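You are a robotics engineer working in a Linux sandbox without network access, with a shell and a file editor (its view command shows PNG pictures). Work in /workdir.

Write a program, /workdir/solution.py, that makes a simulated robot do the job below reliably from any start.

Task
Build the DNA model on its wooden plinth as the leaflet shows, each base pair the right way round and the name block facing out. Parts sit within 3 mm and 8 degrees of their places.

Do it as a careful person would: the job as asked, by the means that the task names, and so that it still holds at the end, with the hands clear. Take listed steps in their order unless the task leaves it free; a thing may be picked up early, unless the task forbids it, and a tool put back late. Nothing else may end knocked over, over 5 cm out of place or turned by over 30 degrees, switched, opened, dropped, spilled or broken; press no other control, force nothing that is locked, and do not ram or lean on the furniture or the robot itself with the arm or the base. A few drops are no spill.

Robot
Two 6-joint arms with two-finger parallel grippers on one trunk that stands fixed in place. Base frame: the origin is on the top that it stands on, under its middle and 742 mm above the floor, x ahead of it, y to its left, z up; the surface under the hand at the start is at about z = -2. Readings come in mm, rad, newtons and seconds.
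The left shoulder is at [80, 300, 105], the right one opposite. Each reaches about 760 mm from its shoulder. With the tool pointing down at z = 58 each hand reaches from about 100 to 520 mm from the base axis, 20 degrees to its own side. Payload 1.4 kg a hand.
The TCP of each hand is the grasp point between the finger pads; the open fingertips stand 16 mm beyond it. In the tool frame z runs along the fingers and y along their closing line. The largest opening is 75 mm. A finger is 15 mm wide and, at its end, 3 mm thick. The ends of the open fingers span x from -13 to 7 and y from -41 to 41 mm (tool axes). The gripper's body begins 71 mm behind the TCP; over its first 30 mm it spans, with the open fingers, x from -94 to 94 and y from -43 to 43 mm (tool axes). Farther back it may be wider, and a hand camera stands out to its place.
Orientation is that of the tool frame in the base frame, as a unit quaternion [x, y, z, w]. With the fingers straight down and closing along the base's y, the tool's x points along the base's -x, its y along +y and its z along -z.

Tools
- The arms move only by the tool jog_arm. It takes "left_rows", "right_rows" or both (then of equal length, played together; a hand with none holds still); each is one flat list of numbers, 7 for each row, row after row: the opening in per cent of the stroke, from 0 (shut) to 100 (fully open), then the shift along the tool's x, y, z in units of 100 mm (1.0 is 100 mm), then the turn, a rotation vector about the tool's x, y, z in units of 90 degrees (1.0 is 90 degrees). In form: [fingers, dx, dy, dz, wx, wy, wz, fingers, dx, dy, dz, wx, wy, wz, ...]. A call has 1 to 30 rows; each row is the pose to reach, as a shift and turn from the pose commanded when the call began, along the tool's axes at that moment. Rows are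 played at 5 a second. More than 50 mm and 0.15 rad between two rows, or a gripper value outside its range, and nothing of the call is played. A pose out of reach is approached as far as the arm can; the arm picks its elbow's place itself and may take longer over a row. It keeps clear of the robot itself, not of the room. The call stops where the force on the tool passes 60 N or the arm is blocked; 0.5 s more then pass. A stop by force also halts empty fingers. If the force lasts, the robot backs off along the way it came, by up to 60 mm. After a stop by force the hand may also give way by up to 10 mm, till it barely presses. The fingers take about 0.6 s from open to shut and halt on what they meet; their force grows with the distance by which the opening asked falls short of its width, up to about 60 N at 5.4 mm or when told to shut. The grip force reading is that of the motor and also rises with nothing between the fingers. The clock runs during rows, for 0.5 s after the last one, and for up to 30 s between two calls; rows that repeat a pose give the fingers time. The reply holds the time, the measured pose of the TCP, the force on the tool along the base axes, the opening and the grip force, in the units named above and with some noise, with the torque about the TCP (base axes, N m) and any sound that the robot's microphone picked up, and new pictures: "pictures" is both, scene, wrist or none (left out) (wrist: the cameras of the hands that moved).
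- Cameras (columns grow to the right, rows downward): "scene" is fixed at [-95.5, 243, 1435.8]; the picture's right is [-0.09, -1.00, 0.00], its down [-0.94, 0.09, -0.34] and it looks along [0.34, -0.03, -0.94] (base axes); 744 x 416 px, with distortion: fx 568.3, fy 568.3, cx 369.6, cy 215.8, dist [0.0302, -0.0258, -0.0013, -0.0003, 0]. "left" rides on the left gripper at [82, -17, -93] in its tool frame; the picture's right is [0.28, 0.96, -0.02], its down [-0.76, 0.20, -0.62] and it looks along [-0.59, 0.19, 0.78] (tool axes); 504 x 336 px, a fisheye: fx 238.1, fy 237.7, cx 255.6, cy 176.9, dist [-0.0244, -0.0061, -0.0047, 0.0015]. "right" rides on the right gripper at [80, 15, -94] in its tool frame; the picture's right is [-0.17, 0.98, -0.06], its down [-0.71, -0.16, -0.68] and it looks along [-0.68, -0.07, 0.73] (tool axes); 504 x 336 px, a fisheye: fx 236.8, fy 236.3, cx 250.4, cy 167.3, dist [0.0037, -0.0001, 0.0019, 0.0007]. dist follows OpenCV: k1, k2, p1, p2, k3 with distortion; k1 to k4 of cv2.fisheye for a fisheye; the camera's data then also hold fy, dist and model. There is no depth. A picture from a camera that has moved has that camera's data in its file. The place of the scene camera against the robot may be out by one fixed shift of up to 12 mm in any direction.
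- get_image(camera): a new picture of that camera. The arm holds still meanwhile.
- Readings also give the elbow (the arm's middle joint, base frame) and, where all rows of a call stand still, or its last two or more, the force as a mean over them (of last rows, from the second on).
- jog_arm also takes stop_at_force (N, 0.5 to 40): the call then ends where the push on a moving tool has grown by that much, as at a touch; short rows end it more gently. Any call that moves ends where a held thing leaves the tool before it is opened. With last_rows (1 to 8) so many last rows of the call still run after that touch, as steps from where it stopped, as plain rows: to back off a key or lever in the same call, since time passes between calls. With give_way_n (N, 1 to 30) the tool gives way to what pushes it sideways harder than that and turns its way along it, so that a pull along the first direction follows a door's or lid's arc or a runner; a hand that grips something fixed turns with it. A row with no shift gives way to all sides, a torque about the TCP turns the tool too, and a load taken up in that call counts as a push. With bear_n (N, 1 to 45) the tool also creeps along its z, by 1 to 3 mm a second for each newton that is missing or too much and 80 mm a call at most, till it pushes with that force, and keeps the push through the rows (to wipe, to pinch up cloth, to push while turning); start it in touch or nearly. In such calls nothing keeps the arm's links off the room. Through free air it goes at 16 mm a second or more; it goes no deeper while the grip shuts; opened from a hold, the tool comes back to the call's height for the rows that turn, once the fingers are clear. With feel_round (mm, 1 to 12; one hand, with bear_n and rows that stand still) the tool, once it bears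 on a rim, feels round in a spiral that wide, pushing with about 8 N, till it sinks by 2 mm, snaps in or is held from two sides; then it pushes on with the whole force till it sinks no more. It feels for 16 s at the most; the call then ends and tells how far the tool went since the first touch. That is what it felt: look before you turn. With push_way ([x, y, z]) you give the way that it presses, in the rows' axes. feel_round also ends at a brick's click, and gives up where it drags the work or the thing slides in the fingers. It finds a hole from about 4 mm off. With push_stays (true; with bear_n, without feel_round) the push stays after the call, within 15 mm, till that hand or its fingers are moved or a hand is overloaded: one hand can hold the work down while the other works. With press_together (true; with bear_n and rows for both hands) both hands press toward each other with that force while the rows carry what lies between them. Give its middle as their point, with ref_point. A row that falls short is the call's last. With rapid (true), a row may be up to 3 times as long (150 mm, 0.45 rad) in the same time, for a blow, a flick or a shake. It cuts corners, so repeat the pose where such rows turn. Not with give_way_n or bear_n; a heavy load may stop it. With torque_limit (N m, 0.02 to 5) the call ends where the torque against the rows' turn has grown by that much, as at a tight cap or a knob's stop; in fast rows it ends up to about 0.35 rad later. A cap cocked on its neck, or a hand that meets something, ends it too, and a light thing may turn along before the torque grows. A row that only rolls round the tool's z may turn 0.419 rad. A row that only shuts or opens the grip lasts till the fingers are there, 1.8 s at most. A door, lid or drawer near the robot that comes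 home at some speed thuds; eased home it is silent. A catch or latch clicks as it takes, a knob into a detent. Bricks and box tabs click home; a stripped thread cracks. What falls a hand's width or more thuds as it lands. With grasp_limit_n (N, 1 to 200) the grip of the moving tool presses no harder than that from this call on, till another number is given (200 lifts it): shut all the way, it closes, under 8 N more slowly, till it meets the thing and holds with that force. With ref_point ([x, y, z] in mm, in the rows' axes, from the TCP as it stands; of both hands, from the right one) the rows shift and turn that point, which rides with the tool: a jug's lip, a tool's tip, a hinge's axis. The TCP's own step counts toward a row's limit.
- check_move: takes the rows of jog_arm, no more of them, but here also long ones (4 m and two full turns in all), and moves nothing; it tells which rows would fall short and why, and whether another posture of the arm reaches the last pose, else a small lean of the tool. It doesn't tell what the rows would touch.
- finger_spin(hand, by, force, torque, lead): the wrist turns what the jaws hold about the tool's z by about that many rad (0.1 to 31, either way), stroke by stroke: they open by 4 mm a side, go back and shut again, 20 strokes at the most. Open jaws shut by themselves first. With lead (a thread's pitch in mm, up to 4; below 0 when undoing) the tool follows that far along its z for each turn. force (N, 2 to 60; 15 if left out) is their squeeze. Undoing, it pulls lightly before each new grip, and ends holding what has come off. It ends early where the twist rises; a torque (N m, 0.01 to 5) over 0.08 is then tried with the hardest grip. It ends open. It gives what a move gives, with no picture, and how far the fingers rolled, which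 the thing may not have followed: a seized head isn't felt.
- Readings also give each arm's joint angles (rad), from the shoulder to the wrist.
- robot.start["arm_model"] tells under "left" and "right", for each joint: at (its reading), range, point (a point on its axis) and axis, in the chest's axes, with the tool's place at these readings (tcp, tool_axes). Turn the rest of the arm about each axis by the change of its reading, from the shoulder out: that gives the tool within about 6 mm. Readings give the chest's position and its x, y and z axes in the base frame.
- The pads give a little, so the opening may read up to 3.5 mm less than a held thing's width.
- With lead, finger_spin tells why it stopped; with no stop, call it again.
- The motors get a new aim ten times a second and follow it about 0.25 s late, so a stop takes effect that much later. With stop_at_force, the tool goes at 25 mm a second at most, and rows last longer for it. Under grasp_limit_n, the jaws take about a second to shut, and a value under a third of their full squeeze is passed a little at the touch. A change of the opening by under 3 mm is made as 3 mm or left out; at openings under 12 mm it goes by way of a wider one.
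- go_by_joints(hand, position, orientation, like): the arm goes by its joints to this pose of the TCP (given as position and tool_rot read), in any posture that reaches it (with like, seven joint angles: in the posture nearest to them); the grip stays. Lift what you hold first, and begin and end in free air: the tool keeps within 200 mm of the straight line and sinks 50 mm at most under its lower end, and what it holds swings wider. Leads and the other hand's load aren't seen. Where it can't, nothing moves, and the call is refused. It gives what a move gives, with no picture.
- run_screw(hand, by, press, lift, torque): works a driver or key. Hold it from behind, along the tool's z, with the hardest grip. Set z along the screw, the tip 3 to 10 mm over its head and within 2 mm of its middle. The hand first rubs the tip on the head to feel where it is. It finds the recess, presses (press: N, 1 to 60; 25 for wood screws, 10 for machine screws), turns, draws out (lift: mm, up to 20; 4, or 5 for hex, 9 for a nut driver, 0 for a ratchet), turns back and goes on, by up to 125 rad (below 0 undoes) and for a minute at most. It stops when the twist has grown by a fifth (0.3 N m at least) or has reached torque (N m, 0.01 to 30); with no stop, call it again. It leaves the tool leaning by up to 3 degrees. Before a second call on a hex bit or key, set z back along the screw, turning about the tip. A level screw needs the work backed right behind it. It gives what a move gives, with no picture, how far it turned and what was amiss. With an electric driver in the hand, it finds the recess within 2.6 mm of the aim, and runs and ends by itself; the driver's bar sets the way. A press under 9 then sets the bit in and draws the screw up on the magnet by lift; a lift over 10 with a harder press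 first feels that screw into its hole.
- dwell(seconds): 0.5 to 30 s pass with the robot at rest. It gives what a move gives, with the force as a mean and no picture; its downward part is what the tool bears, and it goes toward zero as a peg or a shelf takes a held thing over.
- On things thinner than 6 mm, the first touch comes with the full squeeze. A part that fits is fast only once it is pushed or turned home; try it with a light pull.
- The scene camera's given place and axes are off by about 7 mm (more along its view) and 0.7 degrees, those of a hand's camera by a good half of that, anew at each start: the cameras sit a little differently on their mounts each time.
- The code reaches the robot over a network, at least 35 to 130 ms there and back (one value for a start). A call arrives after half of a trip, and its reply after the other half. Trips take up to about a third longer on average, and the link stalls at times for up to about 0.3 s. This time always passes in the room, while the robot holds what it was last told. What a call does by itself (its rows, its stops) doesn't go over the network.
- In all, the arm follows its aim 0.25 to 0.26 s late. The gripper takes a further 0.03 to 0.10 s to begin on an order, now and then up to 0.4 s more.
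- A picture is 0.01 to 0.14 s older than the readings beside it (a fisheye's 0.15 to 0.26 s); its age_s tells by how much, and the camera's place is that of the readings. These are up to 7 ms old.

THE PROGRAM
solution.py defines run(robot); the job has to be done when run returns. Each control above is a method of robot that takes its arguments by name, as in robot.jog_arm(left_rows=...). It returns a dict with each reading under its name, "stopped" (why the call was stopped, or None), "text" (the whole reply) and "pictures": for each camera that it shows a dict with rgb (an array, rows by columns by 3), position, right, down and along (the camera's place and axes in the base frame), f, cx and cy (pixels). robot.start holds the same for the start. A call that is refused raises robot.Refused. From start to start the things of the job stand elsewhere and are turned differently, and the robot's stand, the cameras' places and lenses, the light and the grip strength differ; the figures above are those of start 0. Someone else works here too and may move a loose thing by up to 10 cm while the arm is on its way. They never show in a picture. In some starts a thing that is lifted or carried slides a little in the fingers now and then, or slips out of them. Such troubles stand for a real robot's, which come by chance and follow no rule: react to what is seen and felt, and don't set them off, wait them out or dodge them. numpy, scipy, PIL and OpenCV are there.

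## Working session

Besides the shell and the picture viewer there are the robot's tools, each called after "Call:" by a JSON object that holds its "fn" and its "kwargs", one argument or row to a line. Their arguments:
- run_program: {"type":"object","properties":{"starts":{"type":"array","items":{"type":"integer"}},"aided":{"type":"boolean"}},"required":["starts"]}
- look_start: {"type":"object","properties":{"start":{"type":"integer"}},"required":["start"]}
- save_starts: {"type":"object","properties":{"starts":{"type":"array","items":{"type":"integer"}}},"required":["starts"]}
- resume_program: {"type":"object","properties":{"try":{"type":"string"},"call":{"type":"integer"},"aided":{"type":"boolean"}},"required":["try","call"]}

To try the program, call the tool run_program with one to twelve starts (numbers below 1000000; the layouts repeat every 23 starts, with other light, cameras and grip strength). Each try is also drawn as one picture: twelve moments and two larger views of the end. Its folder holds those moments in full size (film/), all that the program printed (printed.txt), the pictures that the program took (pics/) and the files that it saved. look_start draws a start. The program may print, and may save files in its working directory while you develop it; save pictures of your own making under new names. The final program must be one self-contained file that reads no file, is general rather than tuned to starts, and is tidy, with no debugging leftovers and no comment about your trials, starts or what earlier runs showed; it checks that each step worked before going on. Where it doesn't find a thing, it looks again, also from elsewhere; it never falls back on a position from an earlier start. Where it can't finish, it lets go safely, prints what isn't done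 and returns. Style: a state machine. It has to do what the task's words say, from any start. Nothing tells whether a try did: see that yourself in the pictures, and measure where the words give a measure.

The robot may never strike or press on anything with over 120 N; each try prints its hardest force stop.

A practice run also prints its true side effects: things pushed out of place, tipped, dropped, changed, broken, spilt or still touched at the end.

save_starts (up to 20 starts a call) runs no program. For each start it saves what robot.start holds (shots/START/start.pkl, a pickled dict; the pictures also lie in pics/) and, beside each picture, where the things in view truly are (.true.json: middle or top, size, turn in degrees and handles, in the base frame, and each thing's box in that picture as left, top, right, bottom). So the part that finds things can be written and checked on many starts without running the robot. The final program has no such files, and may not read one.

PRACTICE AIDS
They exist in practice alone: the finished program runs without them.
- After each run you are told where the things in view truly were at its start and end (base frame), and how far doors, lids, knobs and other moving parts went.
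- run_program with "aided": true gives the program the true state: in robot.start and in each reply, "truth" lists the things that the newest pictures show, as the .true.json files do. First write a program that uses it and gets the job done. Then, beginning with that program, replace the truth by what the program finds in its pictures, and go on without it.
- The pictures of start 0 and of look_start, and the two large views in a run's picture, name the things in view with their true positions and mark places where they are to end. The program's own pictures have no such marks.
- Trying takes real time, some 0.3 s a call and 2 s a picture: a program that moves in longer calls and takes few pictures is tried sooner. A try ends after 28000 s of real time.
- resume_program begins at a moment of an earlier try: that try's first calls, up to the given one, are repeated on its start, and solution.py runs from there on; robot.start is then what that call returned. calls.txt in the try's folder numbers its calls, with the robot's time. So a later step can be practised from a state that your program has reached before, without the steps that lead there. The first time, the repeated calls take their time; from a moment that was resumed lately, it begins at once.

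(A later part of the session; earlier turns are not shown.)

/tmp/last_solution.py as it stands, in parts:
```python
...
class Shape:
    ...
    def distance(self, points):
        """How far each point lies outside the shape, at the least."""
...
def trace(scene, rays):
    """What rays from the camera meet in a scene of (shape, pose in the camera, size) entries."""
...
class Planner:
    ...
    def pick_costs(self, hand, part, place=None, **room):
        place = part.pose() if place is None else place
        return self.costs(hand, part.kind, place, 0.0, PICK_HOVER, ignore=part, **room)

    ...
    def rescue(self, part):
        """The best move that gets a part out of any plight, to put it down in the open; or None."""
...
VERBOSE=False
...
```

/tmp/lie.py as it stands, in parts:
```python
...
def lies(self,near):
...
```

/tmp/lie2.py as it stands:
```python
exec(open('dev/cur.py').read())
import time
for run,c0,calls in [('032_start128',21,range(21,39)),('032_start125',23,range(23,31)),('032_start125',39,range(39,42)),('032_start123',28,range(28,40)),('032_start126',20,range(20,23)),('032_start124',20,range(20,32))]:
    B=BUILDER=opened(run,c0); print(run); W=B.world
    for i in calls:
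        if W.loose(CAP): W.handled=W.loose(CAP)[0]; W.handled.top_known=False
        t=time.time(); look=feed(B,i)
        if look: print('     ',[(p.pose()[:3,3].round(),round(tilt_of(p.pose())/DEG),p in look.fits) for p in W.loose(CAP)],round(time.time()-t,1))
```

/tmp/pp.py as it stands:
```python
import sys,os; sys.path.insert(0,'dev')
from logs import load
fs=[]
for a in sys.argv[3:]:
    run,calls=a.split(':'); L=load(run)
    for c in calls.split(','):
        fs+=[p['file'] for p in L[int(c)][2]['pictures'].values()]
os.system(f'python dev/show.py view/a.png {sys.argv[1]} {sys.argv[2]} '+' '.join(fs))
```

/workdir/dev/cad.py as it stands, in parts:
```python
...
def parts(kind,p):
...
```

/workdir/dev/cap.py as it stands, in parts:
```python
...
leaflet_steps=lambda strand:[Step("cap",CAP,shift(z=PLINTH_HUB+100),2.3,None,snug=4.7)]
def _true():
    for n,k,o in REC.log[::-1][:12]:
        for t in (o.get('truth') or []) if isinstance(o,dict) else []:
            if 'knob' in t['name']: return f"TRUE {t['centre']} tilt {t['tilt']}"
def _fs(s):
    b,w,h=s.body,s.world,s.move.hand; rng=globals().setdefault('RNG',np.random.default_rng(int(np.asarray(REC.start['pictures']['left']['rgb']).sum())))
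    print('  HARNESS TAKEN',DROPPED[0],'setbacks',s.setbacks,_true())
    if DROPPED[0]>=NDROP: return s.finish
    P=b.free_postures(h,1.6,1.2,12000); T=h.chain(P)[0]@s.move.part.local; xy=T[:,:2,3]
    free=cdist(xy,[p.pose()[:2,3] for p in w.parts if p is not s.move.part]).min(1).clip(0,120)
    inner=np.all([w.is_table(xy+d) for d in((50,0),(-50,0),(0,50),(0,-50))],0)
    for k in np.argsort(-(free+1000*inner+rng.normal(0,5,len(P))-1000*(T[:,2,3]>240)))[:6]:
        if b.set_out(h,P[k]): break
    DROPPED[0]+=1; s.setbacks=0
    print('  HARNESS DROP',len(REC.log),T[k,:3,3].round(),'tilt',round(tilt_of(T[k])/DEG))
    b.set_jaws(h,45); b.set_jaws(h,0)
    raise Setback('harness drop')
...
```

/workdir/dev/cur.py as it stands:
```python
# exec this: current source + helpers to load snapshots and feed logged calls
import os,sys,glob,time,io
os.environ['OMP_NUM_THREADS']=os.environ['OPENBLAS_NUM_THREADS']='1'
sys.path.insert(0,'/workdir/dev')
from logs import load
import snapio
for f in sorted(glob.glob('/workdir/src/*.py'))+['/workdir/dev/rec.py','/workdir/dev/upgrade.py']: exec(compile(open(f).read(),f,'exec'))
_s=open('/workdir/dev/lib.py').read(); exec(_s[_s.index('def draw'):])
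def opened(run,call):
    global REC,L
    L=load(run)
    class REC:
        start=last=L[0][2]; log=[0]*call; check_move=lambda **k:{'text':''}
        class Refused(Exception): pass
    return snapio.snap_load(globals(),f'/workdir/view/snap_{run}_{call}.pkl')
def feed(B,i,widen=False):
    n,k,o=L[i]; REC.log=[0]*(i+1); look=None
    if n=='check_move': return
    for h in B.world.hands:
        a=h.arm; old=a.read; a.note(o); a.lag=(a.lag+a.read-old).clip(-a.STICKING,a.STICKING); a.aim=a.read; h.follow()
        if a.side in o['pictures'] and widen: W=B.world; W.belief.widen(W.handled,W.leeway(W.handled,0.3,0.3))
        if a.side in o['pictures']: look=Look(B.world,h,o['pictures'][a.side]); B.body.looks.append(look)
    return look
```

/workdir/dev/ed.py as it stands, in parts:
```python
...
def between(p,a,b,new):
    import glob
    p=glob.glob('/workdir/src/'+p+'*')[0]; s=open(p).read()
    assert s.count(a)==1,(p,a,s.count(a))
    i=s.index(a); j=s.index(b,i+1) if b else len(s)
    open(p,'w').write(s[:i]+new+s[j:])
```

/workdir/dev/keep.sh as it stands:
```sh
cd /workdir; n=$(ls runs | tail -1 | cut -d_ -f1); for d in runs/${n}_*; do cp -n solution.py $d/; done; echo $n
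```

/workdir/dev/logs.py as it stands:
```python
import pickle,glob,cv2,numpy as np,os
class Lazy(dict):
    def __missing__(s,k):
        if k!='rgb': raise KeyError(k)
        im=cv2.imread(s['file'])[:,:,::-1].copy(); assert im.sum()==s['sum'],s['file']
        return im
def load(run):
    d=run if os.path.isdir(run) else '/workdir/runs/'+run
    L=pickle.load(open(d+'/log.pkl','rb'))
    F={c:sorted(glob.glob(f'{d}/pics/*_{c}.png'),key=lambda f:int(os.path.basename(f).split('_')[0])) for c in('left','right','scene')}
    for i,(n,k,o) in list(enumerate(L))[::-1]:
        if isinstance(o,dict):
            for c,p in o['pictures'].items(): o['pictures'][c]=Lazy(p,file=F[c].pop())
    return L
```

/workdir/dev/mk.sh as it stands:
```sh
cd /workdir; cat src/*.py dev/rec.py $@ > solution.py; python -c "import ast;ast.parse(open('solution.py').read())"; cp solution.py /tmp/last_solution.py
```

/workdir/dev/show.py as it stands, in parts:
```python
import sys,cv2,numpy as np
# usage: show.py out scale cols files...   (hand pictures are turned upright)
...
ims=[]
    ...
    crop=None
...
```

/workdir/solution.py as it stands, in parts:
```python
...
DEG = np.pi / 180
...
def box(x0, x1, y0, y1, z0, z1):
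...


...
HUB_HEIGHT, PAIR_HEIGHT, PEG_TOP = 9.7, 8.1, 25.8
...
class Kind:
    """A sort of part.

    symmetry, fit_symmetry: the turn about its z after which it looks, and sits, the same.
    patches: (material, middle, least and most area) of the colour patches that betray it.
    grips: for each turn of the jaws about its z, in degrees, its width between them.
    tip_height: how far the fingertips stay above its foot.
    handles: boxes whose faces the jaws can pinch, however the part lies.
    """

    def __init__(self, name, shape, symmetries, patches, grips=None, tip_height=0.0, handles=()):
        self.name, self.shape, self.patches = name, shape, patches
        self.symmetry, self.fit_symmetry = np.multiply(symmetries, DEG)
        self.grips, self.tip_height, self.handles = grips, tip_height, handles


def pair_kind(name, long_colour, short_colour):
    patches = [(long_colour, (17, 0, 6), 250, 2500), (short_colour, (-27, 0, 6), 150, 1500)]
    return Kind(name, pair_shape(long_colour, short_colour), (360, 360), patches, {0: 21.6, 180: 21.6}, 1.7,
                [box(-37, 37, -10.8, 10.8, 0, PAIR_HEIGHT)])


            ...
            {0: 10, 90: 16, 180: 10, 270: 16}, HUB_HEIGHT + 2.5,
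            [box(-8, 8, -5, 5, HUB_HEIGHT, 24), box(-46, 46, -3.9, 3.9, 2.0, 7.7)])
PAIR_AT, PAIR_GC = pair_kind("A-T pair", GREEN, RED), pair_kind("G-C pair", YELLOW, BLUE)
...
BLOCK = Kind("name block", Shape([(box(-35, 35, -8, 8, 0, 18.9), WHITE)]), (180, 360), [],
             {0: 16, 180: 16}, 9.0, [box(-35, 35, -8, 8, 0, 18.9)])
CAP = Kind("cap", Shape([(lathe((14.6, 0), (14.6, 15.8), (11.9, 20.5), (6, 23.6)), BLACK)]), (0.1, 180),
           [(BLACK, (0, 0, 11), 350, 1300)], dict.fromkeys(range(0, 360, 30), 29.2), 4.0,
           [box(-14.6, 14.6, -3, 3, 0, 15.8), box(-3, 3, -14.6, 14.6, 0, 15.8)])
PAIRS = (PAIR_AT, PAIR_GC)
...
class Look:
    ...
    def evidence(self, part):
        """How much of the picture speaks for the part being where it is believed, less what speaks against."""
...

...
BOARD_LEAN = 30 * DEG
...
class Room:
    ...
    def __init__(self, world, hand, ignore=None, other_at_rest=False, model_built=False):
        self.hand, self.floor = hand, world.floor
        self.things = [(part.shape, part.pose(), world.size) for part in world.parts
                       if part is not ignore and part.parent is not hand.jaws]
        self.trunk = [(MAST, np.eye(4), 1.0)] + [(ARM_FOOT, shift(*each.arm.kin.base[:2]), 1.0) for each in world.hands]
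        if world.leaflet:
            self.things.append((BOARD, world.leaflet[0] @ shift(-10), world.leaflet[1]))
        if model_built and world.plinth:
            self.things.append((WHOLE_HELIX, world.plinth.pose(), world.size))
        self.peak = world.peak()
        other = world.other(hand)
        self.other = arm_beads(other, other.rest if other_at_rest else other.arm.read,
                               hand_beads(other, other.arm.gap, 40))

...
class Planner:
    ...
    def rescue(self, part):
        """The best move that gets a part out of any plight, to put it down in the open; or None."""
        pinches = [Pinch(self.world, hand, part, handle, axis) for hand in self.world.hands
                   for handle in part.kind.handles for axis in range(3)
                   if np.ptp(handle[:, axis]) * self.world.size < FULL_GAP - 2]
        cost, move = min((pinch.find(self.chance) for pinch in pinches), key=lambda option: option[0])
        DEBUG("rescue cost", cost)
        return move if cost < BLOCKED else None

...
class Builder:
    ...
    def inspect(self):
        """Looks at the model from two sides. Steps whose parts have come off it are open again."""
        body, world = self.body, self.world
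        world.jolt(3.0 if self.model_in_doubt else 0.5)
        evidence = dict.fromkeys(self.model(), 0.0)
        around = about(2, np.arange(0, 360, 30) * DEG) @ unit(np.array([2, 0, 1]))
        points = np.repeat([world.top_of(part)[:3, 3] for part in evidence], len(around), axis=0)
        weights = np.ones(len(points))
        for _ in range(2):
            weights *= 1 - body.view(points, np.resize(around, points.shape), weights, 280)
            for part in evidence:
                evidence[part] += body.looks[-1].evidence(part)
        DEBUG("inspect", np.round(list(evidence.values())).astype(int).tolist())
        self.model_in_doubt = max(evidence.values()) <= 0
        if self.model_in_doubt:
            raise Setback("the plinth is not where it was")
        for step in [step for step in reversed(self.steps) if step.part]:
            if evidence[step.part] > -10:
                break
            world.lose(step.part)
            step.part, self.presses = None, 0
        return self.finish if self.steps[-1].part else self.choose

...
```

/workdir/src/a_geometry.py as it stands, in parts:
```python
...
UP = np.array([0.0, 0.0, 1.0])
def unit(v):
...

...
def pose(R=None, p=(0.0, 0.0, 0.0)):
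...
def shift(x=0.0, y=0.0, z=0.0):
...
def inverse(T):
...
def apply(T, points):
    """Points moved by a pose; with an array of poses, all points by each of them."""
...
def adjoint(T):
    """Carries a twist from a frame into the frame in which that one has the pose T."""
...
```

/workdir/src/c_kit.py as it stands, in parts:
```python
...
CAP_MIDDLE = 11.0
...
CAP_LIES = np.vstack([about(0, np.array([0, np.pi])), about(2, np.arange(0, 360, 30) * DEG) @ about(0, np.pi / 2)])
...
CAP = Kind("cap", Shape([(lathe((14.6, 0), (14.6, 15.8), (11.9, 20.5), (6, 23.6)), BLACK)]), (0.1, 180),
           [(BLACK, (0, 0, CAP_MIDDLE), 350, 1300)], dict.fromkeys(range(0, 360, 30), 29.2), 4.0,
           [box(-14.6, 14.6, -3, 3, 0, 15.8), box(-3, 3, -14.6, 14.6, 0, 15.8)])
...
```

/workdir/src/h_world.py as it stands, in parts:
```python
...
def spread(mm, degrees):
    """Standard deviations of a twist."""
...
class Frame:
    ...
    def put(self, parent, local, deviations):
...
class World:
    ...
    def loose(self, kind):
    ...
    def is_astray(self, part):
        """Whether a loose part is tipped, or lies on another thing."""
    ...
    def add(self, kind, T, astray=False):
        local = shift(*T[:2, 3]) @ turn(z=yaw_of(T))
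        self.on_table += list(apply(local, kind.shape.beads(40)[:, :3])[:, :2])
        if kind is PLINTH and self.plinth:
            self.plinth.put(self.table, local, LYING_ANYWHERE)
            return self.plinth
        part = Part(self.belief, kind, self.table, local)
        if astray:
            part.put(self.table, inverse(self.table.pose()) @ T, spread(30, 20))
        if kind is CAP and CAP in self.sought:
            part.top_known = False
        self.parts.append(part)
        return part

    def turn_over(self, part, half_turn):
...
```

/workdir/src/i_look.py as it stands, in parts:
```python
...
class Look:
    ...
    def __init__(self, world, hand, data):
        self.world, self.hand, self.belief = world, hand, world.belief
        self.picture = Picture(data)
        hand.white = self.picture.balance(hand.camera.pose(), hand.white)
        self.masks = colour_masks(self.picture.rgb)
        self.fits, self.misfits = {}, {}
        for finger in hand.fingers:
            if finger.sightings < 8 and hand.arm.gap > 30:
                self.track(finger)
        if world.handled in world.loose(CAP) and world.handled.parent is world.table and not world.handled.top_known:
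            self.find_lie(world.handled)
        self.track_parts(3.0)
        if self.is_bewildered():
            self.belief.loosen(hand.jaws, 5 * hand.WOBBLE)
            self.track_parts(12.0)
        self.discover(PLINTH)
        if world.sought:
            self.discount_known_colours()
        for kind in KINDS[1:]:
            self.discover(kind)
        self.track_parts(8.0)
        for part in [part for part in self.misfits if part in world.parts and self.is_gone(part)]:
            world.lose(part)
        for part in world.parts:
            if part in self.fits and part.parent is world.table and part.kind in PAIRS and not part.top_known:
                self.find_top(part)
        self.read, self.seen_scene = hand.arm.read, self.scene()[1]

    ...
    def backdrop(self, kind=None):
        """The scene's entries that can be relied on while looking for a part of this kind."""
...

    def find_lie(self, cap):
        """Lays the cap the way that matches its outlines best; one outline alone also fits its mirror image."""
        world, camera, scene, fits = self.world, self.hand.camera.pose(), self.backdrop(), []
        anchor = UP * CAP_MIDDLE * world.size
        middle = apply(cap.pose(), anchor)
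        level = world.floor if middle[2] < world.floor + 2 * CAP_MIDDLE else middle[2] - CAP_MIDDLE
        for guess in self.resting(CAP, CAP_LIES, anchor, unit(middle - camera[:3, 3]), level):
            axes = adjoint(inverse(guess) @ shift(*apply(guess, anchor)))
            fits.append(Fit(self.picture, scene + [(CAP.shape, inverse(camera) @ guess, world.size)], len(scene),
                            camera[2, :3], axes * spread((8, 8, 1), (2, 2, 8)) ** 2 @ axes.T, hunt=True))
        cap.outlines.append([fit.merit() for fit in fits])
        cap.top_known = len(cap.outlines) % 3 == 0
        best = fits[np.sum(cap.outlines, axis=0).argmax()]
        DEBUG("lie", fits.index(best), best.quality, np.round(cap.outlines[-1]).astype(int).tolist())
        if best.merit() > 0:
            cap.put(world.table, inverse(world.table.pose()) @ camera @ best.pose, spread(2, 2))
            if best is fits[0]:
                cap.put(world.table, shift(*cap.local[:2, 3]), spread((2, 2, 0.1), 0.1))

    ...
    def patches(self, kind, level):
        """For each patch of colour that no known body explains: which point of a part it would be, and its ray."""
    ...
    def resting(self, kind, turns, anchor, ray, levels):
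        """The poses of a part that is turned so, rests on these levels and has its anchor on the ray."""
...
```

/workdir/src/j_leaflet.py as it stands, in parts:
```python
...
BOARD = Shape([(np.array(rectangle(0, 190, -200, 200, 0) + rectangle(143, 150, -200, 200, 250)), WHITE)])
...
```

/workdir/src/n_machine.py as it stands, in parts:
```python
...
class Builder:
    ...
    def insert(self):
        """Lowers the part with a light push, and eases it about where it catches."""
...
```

```bash
cd /workdir && grep -n "BOARD" -A2 src/j_leaflet.py | head -20; cat > /tmp/e1.py <<'E'
import sys; sys.path.insert(0,'dev'); from ed import *
sub('i','''        if world.handled in world.loose(CAP) and world.handled.parent is world.table and not world.handled.top_known:
            self.find_lie(world.handled)
''','''        if world.handled in world.loose(CAP) and world.handled.parent is world.table:
            self.follow_cap(world.handled)
''')
between('i','''    def find_lie(self, cap):''','''            axes = adjoint(inverse(guess) @ shift(*apply(guess, anchor)))''','''    def follow_cap(self, cap):
        """Keeps up with a cap that may be rolling, and finds how it lies."""
        world, eye, anchor = self.world, self.hand.camera.pose()[:3, 3], UP * CAP_MIDDLE * self.world.size
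        if cap.top_known and not world.is_astray(cap):
            return
        middle = apply(cap.pose(), anchor)
        level = world.floor if middle[2] < world.floor + 2 * CAP_MIDDLE else middle[2] - CAP_MIDDLE
        rolls = [eye + ray * (middle - eye)[2] / ray[2] - middle for _, ray in self.patches(CAP, level)]
        roll = min((roll for roll in rolls if np.linalg.norm(roll) < 90), key=np.linalg.norm, default=np.zeros(3))
        if np.linalg.norm(roll) > 4:
            cap.put(world.table, shift(*roll) @ cap.local, spread(2, 2))
        if not cap.top_known:
            self.find_lie(cap, self.resting(CAP, CAP_LIES, anchor, unit(middle + roll - eye), level))

    def find_lie(self, cap, guesses):
        """Lays the cap the way that matches its outlines best; one outline alone also fits its mirror image."""
        world, camera, scene, fits = self.world, self.hand.camera.pose(), self.backdrop(), []
        for guess in guesses:
''')
sub('i','''shift(*apply(guess, anchor)))''','''shift(*apply(guess, UP * CAP_MIDDLE)))''')
sub('i','''spread((8, 8, 1), (2, 2, 8))''','''spread((4, 4, 1), (2, 2, 8))''')
E
python /tmp/e1.py; sed -n '/def find_lie/,/def discount/p' src/i_look.py | head -9; python /tmp/lie2.py | cut -c1-200 | sed 's/array//; s/  */ /g' | head -17
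cat > /tmp/r.py <<'E'
exec(open('dev/cur.py').read())
B=BUILDER=opened('032_start124',20); W=B.world; cap=W.loose(CAP)[0]; VERBOSE=True
print(apply(inverse(W.leaflet[0]),cap.pose()[:3,3]),W.leaflet[1],W.size)
for s in (0,5,5,5):
    W.leaflet[0]=W.leaflet[0]@shift(s); VERBOSE=False
    print(BOARD.distance(apply(inverse(W.leaflet[0])@cap.pose(),CAP.shape.corners*W.size)/W.leaflet[1]).min(), [B.planner.pick_costs(h,cap).min() for h in W.hands]); B.planner.rescue(cap)
E
python /tmp/r.py
```

```text
5:BOARD_LEAN = 30 * DEG
6:BOARD = Shape([(np.array(rectangle(0, 190, -200, 200, 0) + rectangle(143, 150, -200, 200, 250)), WHITE)])
7-# Its coloured drawings, to the left of its middle and up its slope.
8-DRAWINGS = np.array([(152, 216), (74, 209), (-2, 206), (-75, 202), (-150, 198), (154, 117), (78, 115),
--
20:    probes = np.c_[slope * np.sin(BOARD_LEAN), side, slope * np.cos(BOARD_LEAN)]
21-    weights = np.repeat([1.0, -0.5, -0.5], len(DRAWINGS)) / len(DRAWINGS)
22-    corner, cell, counts = np.array([300, -620, world.floor]), 8.0, np.array([80, 155, 30])
--
97:        if BOARD.distance(apply(inverse(world.leaflet[0]), guess[None, :3, 3]) / world.leaflet[1]) < 20:
98-            continue
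99-        fits = [Fit(look.picture, [(BLOCK.shape, inverse(look.camera()) @ guess, world.size), *look.seen_scene],
    def find_lie(self, cap, guesses):
        """Lays the cap the way that matches its outlines best; one outline alone also fits its mirror image."""
        world, camera, scene, fits = self.world, self.hand.camera.pose(), self.backdrop(), []
        for guess in guesses:
            axes = adjoint(inverse(guess) @ shift(*apply(guess, UP * CAP_MIDDLE)))
            fits.append(Fit(self.picture, scene + [(CAP.shape, inverse(camera) @ guess, world.size)], len(scene),
                            camera[2, :3], axes * spread((4, 4, 1), (2, 2, 8)) ** 2 @ axes.T, hunt=True))
        cap.outlines.append([fit.merit() for fit in fits])
        cap.top_known = len(cap.outlines) % 3 == 0
032_start128
 [24] lie 13 1.00 [12, 8, 29, -17, -5, -13, 9, 20, 17, 6, 10, -12, 26, 30] 
 [(([127., 112., 8.]), 90, True)] 0.8
 [26] lie 13 1.00 [11, 10, 26, -9, -12, -14, 9, 19, 18, 5, 6, -8, 27, 29] 
 [(([124., 106., 8.]), 90, True)] 0.6
 [28] lie 13 1.00 [1, -4, 25, -16, -10, -10, -10, -6, -9, -10, -9, -13, 25, 26] 
 [(([119., 94., 9.]), 91, True)] 0.6
 [32] lie 13 1.00 [7, -5, 26, -10, -4, -1, -17, -10, -11, -5, -5, -13, 27, 27] 
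 [(([100., 55., 8.]), 90, True)] 0.6
 [34] lie 13 1.00 [3, -2, 25, -8, -3, -7, -17, -3, -10, -10, -13, -14, 25, 26] 
 [(([97., 50., 7.]), 90, True)] 0.6
 [36] lie 13 1.00 [-2, -13, 26, -12, -14, -7, -14, -7, -2, -9, -6, -5, 26, 26] 
 [(([93., 40., 7.]), 91, True)] 0.6
 [38] lie 13 0.00 [-43, -44, -44, -39, -39, -36, -33, -38, -38, -42, -39, -35, -43, -45] 
 [(([93., 40., 7.]), 91, False)] 0.6
032_start125
 [24] lie 11 0.93 [-12, -12, -5, -12, 1, -4, -21, -3, -3, 0, 22, 23, -18, -11] 
[-9.52 99.1  -0.26] 1.0293166578439543 1.0695967111228881
0.25043887731266307 [np.float64(inf), np.float64(inf)]
  [19] rescue cost 2060.69 
0.25043887731266307 [np.float64(inf), np.float64(inf)]
  [19] rescue cost 2026.80 
3.2249693994533692 [np.float64(1.506883198781368), np.float64(40.2068907192291)]
  [19] rescue cost 12.89 
7.441499819830546 [np.float64(0.35867119914441664), np.float64(39.03204270328049)]
  [19] rescue cost 6.68 
```

```bash
cd /workdir && cat > /tmp/e1.py <<'E'
import sys; sys.path.insert(0,'dev'); from ed import *
sub('c','''    handles: boxes whose faces the jaws can pinch, however the part lies.''','''    handles: boxes, each with the axes along which the jaws can pinch it, however the part lies.''')
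sub('c','[box(-37, 37, -10.8, 10.8, 0, PAIR_HEIGHT)]','[(box(-37, 37, -10.8, 10.8, 0, PAIR_HEIGHT), "yz")]')
sub('c','[box(-8, 8, -5, 5, HUB_HEIGHT, 24), box(-46, 46, -3.9, 3.9, 2.0, 7.7)]','[(box(-8, 8, -5, 5, HUB_HEIGHT, 24), "xy"), (box(-46, 46, -3.9, 3.9, 2.0, 7.7), "yz")]')
sub('c','[box(-35, 35, -8, 8, 0, 18.9)])\nCAP','[(box(-35, 35, -8, 8, 0, 18.9), "xyz")])\nCAP')
sub('c','[box(-14.6, 14.6, -3, 3, 0, 15.8), box(-3, 3, -14.6, 14.6, 0, 15.8)]','''[(box(-14.6, 14.6, -3, 3, 0, 15.8), "x"), (box(-3, 3, -14.6, 14.6, 0, 15.8), "y"),
            (box(-4, 4, -4, 4, 0, 23.6), "z")]''')
sub('l','''                   for handle in part.kind.handles for axis in range(3)
''','''                   for handle, axes in part.kind.handles for axis in map("xyz".index, axes)
''')
sub('j','BOARD_LEAN = 30 * DEG','BOARD_LEAN, BOARD_MARGIN = 30 * DEG, 10.0')
sub('k','world.leaflet[0] @ shift(-10)','world.leaflet[0] @ shift(-BOARD_MARGIN)')
sub('h','''        self.parts.append(part)
        return part
''','''        if kind in self.fallen:
            self.set_back_leaflet(part)
        self.parts.append(part)
        return part

    def set_back_leaflet(self, part):
        """The leaflet's place is known only roughly; a part that has come to lie against it tells it better."""
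        x, y, z = apply(inverse(self.leaflet[0]) @ part.pose(), part.shape.corners * self.size).T
        overlap = (x - z * np.tan(BOARD_LEAN) + BOARD_MARGIN)[np.abs(y) < BOARD.high[1]].max(initial=0.0)
        if overlap < 3 * BOARD_MARGIN:
            self.leaflet[0] = self.leaflet[0] @ shift(overlap)
''')
sub('n','''            if evidence[step.part] > -10:
                break
''','''            # The black cap does not show against a dark room, but it can only have gone with its seat.
            if evidence[step.part] > -10 or step.snug and evidence[step.under.part] > -10:
                break
''')
E
python /tmp/e1.py; sed -i 's/(T\[:,2,3\]>240)/(T[:,2,3]>150)/; s/,_true())/)/; s/^NDROP=5/NDROP=6/' dev/cap.py; python - <<'E'
s=open('/workdir/dev/cap.py').read()
a=s.index('def _true'); b=s.index('def _fs'); s=s[:a]+s[b:]
s=s.replace("free+1000*inner+rng.normal(0,5,len(P))","free+1000*inner+rng.normal(0,15,len(P))-1000*(np.linalg.norm(xy,axis=1)<190)")
open('/workdir/dev/cap.py','w').write(s)
E
sh dev/mk.sh dev/cap.py; tail -5 solution.py
```

```text
    print('  HARNESS DROP',len(REC.log),T[k,:3,3].round(),'tilt',round(tilt_of(T[k])/DEG))
    b.set_jaws(h,45); b.set_jaws(h,0)
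    raise Setback('harness drop')
Builder.find_slot=_fs
_wrap(Builder,'grasp',lambda s:DEBUG('GRASP believed tilt',tilt_of(s.move.part.pose())/DEG))
```

Call:
{"fn": "run_program", "kwargs": {
  "starts": [123,124,125,126],
  "aided": true
}}

```text
start 123: the program ran to its end; ended at 222 s after 62 calls; force stops 0; side effects: none; picture: runs/033_start123/film.png
truly, at the start (base frame, mm): model plinth middle [306.0, 185.0, 19.0], turned 153.0 degrees; name block middle [281.0, -181.0, 3.0], turned -24.0 degrees; backbone rung middle [305.0, 586.0, 6.0], turned 7.0 degrees; green and red base pair middle [300.0, 35.0, -2.0], turned 157.0 degrees; backbone rung middle [237.0, 328.0, 6.0], turned -21.0 degrees; green and red base pair middle [112.0, -62.0, -2.0], turned 160.0 degrees; backbone rung middle [287.0, 445.0, 6.0], turned -7.0 degrees; yellow and blue base pair middle [220.0, 109.0, -2.0], turned -19.0 degrees; backbone rung middle [329.0, 695.0, 6.0], turned 62.0 degrees; yellow and blue base pair middle [448.0, -98.0, -2.0], turned -10.0 degrees; backbone rung middle [452.0, 349.0, 6.0], turned -27.0 degrees; yellow and blue base pair middle [222.0, -67.0, -2.0], turned 6.0 degrees; backbone rung middle [468.0, 407.0, 6.0], turned 166.0 degrees; green and red base pair middle [424.0, 108.0, -2.0], turned -6.0 degrees; backbone rung middle [608.0, 418.0, 6.0], turned 0.0 degrees; green and red base pair middle [406.0, 29.0, -2.0], turned -8.0 degrees
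truly, at the end (base frame, mm): model plinth middle [306.0, 185.0, 19.0], turned 153.0 degrees; name block middle [281.0, -181.0, 3.0], turned -24.0 degrees; backbone rung middle [305.0, 586.0, 6.0], turned 7.0 degrees; green and red base pair middle [300.0, 35.0, -2.0], turned 157.0 degrees; backbone rung middle [237.0, 328.0, 6.0], turned -21.0 degrees; green and red base pair middle [112.0, -62.0, -2.0], turned 160.0 degrees; backbone rung middle [287.0, 445.0, 6.0], turned -7.0 degrees; yellow and blue base pair middle [220.0, 109.0, -2.0], turned -19.0 degrees; backbone rung middle [329.0, 695.0, 6.0], turned 62.0 degrees; yellow and blue base pair middle [448.0, -98.0, -2.0], turned -10.0 degrees; backbone rung middle [452.0, 349.0, 6.0], turned -27.0 degrees; yellow and blue base pair middle [222.0, -67.0, -2.0], turned 6.0 degrees; backbone rung middle [468.0, 407.0, 6.0], turned 166.0 degrees; green and red base pair middle [425.0, 125.0, -2.0], turned 7.0 degrees; backbone rung middle [608.0, 418.0, 6.0], turned 0.0 degrees; green and red base pair middle [406.0, 29.0, -2.0], turned -8.0 degrees
1 moves 11 setbacks; Not done: cap is not in.

start 124: the program ran to its end; ended at 279 s after 68 calls; force stops 0; side effects: none; picture: runs/033_start124/film.png
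truly, at the start (base frame, mm): model plinth middle [340.0, 187.0, 21.0], turned -105.0 degrees; name block middle [375.0, -141.0, 3.0], turned -15.0 degrees; backbone rung middle [190.0, 325.0, 6.0], turned 84.0 degrees; green and red base pair middle [228.0, -78.0, -3.0], turned 2.0 degrees; backbone rung middle [335.0, 420.0, 6.0], turned -47.0 degrees; green and red base pair middle [161.0, 37.0, -3.0], turned -30.0 degrees; backbone rung middle [273.0, 541.0, 6.0], turned -11.0 degrees; yellow and blue base pair middle [243.0, -31.0, -3.0], turned 167.0 degrees; backbone rung middle [414.0, 684.0, 6.0], turned 144.0 degrees; yellow and blue base pair middle [410.0, -42.0, -3.0], turned 179.0 degrees; backbone rung middle [489.0, 308.0, 6.0], turned -27.0 degrees; yellow and blue base pair middle [318.0, 79.0, -3.0], turned 174.0 degrees; backbone rung middle [523.0, 418.0, 6.0], turned -2.0 degrees; green and red base pair middle [375.0, -94.0, -3.0], turned -4.0 degrees; backbone rung middle [465.0, 503.0, 6.0], turned -6.0 degrees; green and red base pair middle [383.0, 11.0, -3.0], turned -2.0 degrees
truly, at the end (base frame, mm): model plinth middle [340.0, 187.0, 21.0], turned -105.0 degrees; name block middle [375.0, -141.0, 3.0], turned -15.0 degrees; backbone rung middle [190.0, 325.0, 6.0], turned 84.0 degrees; green and red base pair middle [228.0, -78.0, -3.0], turned 2.0 degrees; backbone rung middle [335.0, 420.0, 6.0], turned -47.0 degrees; green and red base pair middle [161.0, 37.0, -3.0], turned -30.0 degrees; backbone rung middle [273.0, 541.0, 6.0], turned -11.0 degrees; yellow and blue base pair middle [243.0, -31.0, -3.0], turned 167.0 degrees; backbone rung middle [414.0, 684.0, 6.0], turned 144.0 degrees; yellow and blue base pair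 middle [410.0, -42.0, -3.0], turned 179.0 degrees; backbone rung middle [489.0, 308.0, 6.0], turned -27.0 degrees; yellow and blue base pair middle [318.0, 79.0, -3.0], turned 174.0 degrees; backbone rung middle [523.0, 418.0, 6.0], turned -2.0 degrees; green and red base pair middle [375.0, -94.0, -3.0], turned -4.0 degrees; backbone rung middle [465.0, 503.0, 6.0], turned -6.0 degrees; green and red base pair middle [383.0, 11.0, -3.0], turned -2.0 degrees
1 moves 11 setbacks; Not done: cap is not in.

start 125: the program ran to its end; ended at 321 s after 131 calls; force stops 0; side effects: none; picture: runs/033_start125/film.png
truly, at the start (base frame, mm): model plinth middle [372.0, -162.0, 20.0], turned -73.0 degrees; name block middle [535.0, -498.0, 3.0], turned -57.0 degrees; backbone rung middle [168.0, -82.0, 6.0], turned -174.0 degrees; green and red base pair middle [217.0, -393.0, -2.0], turned 13.0 degrees; backbone rung middle [343.0, 10.0, 6.0], turned 2.0 degrees; green and red base pair middle [448.0, -266.0, -2.0], turned -175.0 degrees; backbone rung middle [406.0, 317.0, 6.0], turned 15.0 degrees; yellow and blue base pair middle [214.0, -284.0, -2.0], turned 26.0 degrees; backbone rung middle [143.0, 118.0, 6.0], turned 96.0 degrees; yellow and blue base pair middle [487.0, -396.0, -2.0], turned 15.0 degrees; backbone rung middle [518.0, -134.0, 6.0], turned -107.0 degrees; yellow and blue base pair middle [320.0, -331.0, -2.0], turned -153.0 degrees; backbone rung middle [341.0, 146.0, 6.0], turned -160.0 degrees; green and red base pair middle [425.0, -326.0, -2.0], turned -180.0 degrees; backbone rung middle [556.0, 31.0, 6.0], turned 9.0 degrees; green and red base pair middle [245.0, -457.0, -2.0], turned -159.0 degrees
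truly, at the end (base frame, mm): model plinth middle [372.0, -162.0, 20.0], turned -73.0 degrees; name block middle [535.0, -498.0, 3.0], turned -57.0 degrees; backbone rung middle [168.0, -82.0, 6.0], turned -174.0 degrees; green and red base pair middle [217.0, -393.0, -2.0], turned 13.0 degrees; backbone rung middle [343.0, 10.0, 6.0], turned 2.0 degrees; green and red base pair middle [448.0, -266.0, -2.0], turned -175.0 degrees; backbone rung middle [406.0, 317.0, 6.0], turned 15.0 degrees; yellow and blue base pair middle [214.0, -284.0, -2.0], turned 26.0 degrees; backbone rung middle [143.0, 118.0, 6.0], turned 96.0 degrees; yellow and blue base pair middle [487.0, -396.0, -2.0], turned 15.0 degrees; backbone rung middle [518.0, -134.0, 6.0], turned -107.0 degrees; yellow and blue base pair middle [320.0, -331.0, -2.0], turned -153.0 degrees; green and red base pair middle [425.0, -326.0, -2.0], turned -180.0 degrees; backbone rung middle [556.0, 31.0, 6.0], turned 9.0 degrees; green and red base pair middle [245.0, -457.0, -2.0], turned -159.0 degrees; green and red base pair middle [335.0, -391.0, -2.0], turned -179.0 degrees
5 moves 3 setbacks; Not done: cap is not in.

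start 126: the program ran to its end; ended at 559 s after 219 calls; force stops 0; side effects: none; picture: runs/033_start126/film.png
truly, at the start (base frame, mm): model plinth middle [306.0, -232.0, 18.0], turned -94.0 degrees; name block middle [380.0, -599.0, 2.0], turned 5.0 degrees; backbone rung middle [216.0, -100.0, 5.0], turned -7.0 degrees; green and red base pair middle [123.0, -441.0, -3.0], turned 25.0 degrees; backbone rung middle [290.0, -19.0, 5.0], turned -24.0 degrees; green and red base pair middle [438.0, -469.0, -3.0], turned -179.0 degrees; backbone rung middle [189.0, -209.0, 5.0], turned 98.0 degrees; yellow and blue base pair middle [230.0, -519.0, -3.0], turned -178.0 degrees; backbone rung middle [272.0, 99.0, 5.0], turned 176.0 degrees; yellow and blue base pair middle [359.0, -521.0, -3.0], turned 171.0 degrees; backbone rung middle [419.0, -290.0, 5.0], turned -83.0 degrees; yellow and blue base pair middle [245.0, -408.0, -3.0], turned -159.0 degrees; backbone rung middle [465.0, 77.0, 5.0], turned -89.0 degrees; green and red base pair middle [280.0, -581.0, -3.0], turned -21.0 degrees; backbone rung middle [427.0, 322.0, 5.0], turned -2.0 degrees; green and red base pair middle [432.0, -422.0, -3.0], turned -7.0 degrees
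truly, at the end (base frame, mm): model plinth middle [306.0, -232.0, 18.0], turned -94.0 degrees; name block middle [380.0, -599.0, 2.0], turned 5.0 degrees; backbone rung middle [216.0, -100.0, 5.0], turned -7.0 degrees; green and red base pair middle [123.0, -441.0, -3.0], turned 25.0 degrees; backbone rung middle [290.0, -19.0, 5.0], turned -24.0 degrees; green and red base pair middle [438.0, -469.0, -3.0], turned -179.0 degrees; backbone rung middle [189.0, -209.0, 5.0], turned 98.0 degrees; yellow and blue base pair middle [230.0, -519.0, -3.0], turned -178.0 degrees; backbone rung middle [272.0, 99.0, 5.0], turned 176.0 degrees; yellow and blue base pair middle [359.0, -521.0, -3.0], turned 171.0 degrees; backbone rung middle [419.0, -290.0, 5.0], turned -83.0 degrees; yellow and blue base pair middle [245.0, -408.0, -3.0], turned -159.0 degrees; backbone rung middle [465.0, 77.0, 5.0], turned -89.0 degrees; green and red base pair middle [280.0, -581.0, -3.0], turned -21.0 degrees; backbone rung middle [427.0, 322.0, 5.0], turned -2.0 degrees; green and red base pair middle [432.0, -422.0, -3.0], turned -7.0 degrees
11 moves 6 setbacks; Not done: cap is not in.
```

```bash
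cd /workdir && sh dev/keep.sh; cat > /tmp/ct.sh <<'E'
for d in runs/$1*; do echo == $d; grep -E "HARNESS|Setback|ADD cap|LOSE cap|MOVE|not found|lie|rescue cost|refuge|Error" $d/trace.txt | sed 's/\(lie [0-9]* [0-9.]*\) \[\([-0-9]*, [-0-9]*\),.*/\1 (\2)/; s/  */ /g; s/Setback: harness drop//' | cut -c1-90 | uniq | head -${2:-70} | tr '\n' '|'; echo; done
E
sh /tmp/ct.sh 033
```

```text
033
== runs/033_start123
[7] t=18 MOVE right cap [ 523. -183. -5.] -> [180. 0.] w 28.0 lean -10| [10] GRASP believed tilt 0.01 | HARNESS TAKEN 0 setbacks 0| HARNESS DROP 15 [342. -88. 124.] tilt 72|| [16] LOSE cap [343. -89. 123.] 3 | [28] ADD cap [534. 257. -5.] 0.01 | [28] rescue cost 2069.33 |Setback: no hand can bring cap to its place| [30] rescue cost 2071.53 |Setback: no hand can bring cap to its place| [32] rescue cost 2078.63 |Setback: no hand can bring cap to its place| [34] rescue cost 2083.94 |Setback: no hand can bring cap to its place| [38] rescue cost 2079.56 |Setback: no hand can bring cap to its place| [42] rescue cost 2096.71 |Setback: no hand can bring cap to its place| [46] rescue cost 2077.43 |Setback: no hand can bring cap to its place| [48] rescue cost 2085.98 |Setback: no hand can bring cap to its place| [52] rescue cost 2065.85 |Setback: no hand can bring cap to its place| [56] rescue cost 2072.63 |Setback: no hand can bring cap to its place|
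== runs/033_start124
[7] t=18 MOVE right cap [ 434. -217. -6.] -> [120. -40.] w 31.1 lean 0| [10] GRASP believed tilt 0.03 | HARNESS TAKEN 0 setbacks 0| HARNESS DROP 16 [213. 234. 115.] tilt 64|| [17] LOSE cap [210. 233. 115.] 6 | [26] ADD cap [345. 273. -7.] 0.00 | [26] rescue cost 4.78 | [28] lie 11 0.45 (-19, -12)| [30] lie 11 0.29 (-21, -18)| [32] lie 1 0.43 (-21, -12)| [32] LOSE cap [329. 251. -7.] 1 |Setback: the cap is not where it was| [36] ADD cap [318. 262. 15.] 9.88 | [38] lie 0 0.94 (26, -10)| [40] lie 0 0.32 (-20, -18)| [42] lie 0 0.13 (-33, -32)| [46] LOSE cap [320. 246. -4.] 3 |Setback: the cap is not where it was| [48] ADD cap [324. 261. -7.] 0.01 | [48] rescue cost 2061.65 |Setback: no hand can bring cap to its place| [50] rescue cost 2098.01 |Setback: no hand can bring cap to its place| [52] rescue cost 2057.51 |Setback: no hand can bring cap to its place| [54] rescue cost 2090.72 |Setback: no hand can bring cap to its place| [56] rescue cost 2056.94 |Setback: no hand can bring cap to its place| [58] rescue cost 2087.65 |Setback: no hand can bring cap to its place| [60] rescue cost 2077.20 |Setback: no hand can bring cap to its place| [62] rescue cost 2058.70 |Setback: no hand can bring cap to its place|
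== runs/033_start125
[7] t=19 MOVE right cap [ 243. -611. -6.] -> [ 260. -600.] w 29.0 lean 0| [10] GRASP believed tilt 0.02 | HARNESS TAKEN 0 setbacks 0| HARNESS DROP 15 [ 326. -555. 105.] tilt 44|| [16] LOSE cap [ 324. -556. 105.] 5 | [20] ADD cap [ 377. -502. -8.] 47.41 | [22] lie 13 0.93 (-2, -12)| [24] lie 13 1.00 (-2, -6)| [26] lie 13 0.92 (10, 4)| [26] rescue cost 3.32 |[26] t=68 MOVE right cap [ 374. -490. 8.] -> RESCUE tilt 90 w 29.0 lean -54| [29] GRASP believed tilt 89.72 | [31] refuge [ 300. -580.] 9.94 2.49 | [36] LOSE cap [ 301. -584. -2.] 8 | [37] ADD cap [ 299. -578. -6.] 0.02 | [39] lie 0 1.00 (25, 11)| [41] lie 0 1.00 (27, 18)| [43] lie 0 1.00 (32, 9)|[43] t=122 MOVE right cap [ 299. -578. -6.] -> [ 300. -580.] w 29.0 lean 0| [46] GRASP believed tilt 0.02 | HARNESS TAKEN 1 setbacks 1| HARNESS DROP 51 [ 375. -579. 109.] tilt 83|| [52] LOSE cap [ 374. -580. 109.] 6 | [66] ADD cap [ 374. -498. 7.] 68.33 | [68] lie 8 0.70 (-22, -21)| [70] lie 6 0.69 (-18, -4)| [72] lie 6 0.68 (-30, -19)| [72] rescue cost 4.39 |[72] t=183 MOVE right cap [ 362. -507. 9.] -> RESCUE tilt 92 w 29.0 lean -70| [75] GRASP believed tilt 117.01 | [77] refuge [ 300. -580.] 30.80 7.49 | [81] LOSE cap [ 298. -579. -1.] 8 | [82] ADD cap [ 309. -576. -6.] 0.03 | [84] lie 0 1.00 (26, 12)| [86] lie 0 1.00 (24, 11)| [88] lie 0 1.00 (31, 1)|[88] t=228 MOVE right cap [ 309. -576. -6.] -> [ 300. -580.] w 29.0 lean 0| [91] GRASP believed tilt 0.00 | HARNESS TAKEN 2 setbacks 1| HARNESS DROP 96 [ 309. -551. 68.] tilt 67|| [97] LOSE cap [ 308. -552. 68.] 6 |The cap was not found.|
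== runs/033_start126
[7] t=19 MOVE right cap [ 234. -655. -6.] -> [ 220. -640.] w 26.9 lean -5| [10] GRASP believed tilt 0.01 | HARNESS TAKEN 0 setbacks 0| HARNESS DROP 15 [396. -9. 98.] tilt 36|| [16] LOSE cap [396. -11. 99.] 6 | [18] ADD cap [409. 74. -6.] 0.01 | [22] lie 1 1.00 (11, 23)| [24] lie 1 1.00 (14, 24)| [26] lie 1 1.00 (12, 23)| [26] rescue cost 16.00 |[26] t=73 MOVE left cap [408. 69. 15.] -> RESCUE tilt 180 w 27.0 lean 50| [29] GRASP believed tilt 169.48 | [31] refuge [300. 220.] 92.73 14.17 | [35] LOSE cap [296. 217. 18.] 8 | [36] ADD cap [313. 195. -6.] 0.03 | [40] lie 1 0.85 (12, 15)| [44] lie 1 1.00 (14, 23)| [48] lie 1 1.00 (16, 22)| [48] rescue cost 15.67 |[48] t=143 MOVE left cap [313. 199. 15.] -> RESCUE tilt 179 w 27.0 lean 50| [53] GRASP believed tilt 179.46 | [55] refuge [300. 240.] 86.29 13.37 | [60] LOSE cap [296. 237. 16.] 8 | [61] ADD cap [328. 200. 7.] 91.55 | [63] lie 9 0.88 (7, 7)| [67] lie 9 0.85 (-10, -6)| [71] lie 9 1.00 (9, 10)| [71] rescue cost 2.88 |[71] t=208 MOVE left cap [328. 199. 7.] -> RESCUE tilt 91 w 27.0 lean 46| [74] GRASP believed tilt 89.91 | [76] refuge [320. 220.] 7.12 4.24 | [81] LOSE cap [318. 220. 1.] 8 | [82] ADD cap [319. 219. -6.] 0.02 | [84] lie 0 1.00 (25, 8)| [86] lie 0 1.00 (25, 22)| [88] lie 0 1.00 (23, 17)|[88] t=259 MOVE left cap [320. 219. -6.] -> [140. 20.] w 27.0 lean 0| [91] GRASP believed tilt 0.02 | HARNESS TAKEN 1 setbacks 1| HARNESS DROP 96 [394. 178. 90.] tilt 50|| [97] LOSE cap [395. 179. 88.] 6 | [99] ADD cap [460. 227. -6.] 0.01 | [101] lie 0 1.00 (26, 18)| [103] lie 0 0.99 (28, 19)| [105] lie 0 1.00 (28, 9)|[105] t=300 MOVE left cap [460. 227. -6.] -> [140. 20.] w 26.9 lean 0| [108] GRASP believed tilt 0.01 | HARNESS TAKEN 2 setbacks 1| HARNESS DROP 113 [350. 217. 91.] tilt 76|| [114] LOSE cap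 [349. 217. 88.] 6 | [118] ADD cap [224. 297. -6.] 0.01 | [120] lie 0 1.00 (27, 20)| [122] lie 0 1.00 (25, 23)| [124] lie 0 1.00 (24, 19)|[124] t=341 MOVE left cap [225. 297. -6.] -> [140. 20.] w 27.0 lean 0| [127] GRASP believed tilt 0.01 | HARNESS TAKEN 3 setbacks 1| HARNESS DROP 132 [352. 164. 96.] tilt 65|| [133] LOSE cap [351. 165. 94.] 6 | [139] ADD cap [188. 232. -6.] 0.01 | [143] lie 1 1.00 (24, 25)| [147] lie 0 1.00 (24, 20)| [151] lie 0 1.00 (28, 22)|[151] t=406 MOVE left cap [188. 232. -6.] -> [140. 20.] w 27.0 lean 0| [154] GRASP believed tilt 0.01 | HARNESS TAKEN 4 setbacks 1|
```

```bash
cd /workdir && sh /tmp/ct.sh 033_start126 200 | rev | cut -c1-700 | rev; python /tmp/pp.py 1 3 033_start123:28,30,34 033_start124:26,28,30,32,36,38,40,42,48
```

```text
bash: rev: command not found
bash: rev: command not found
```

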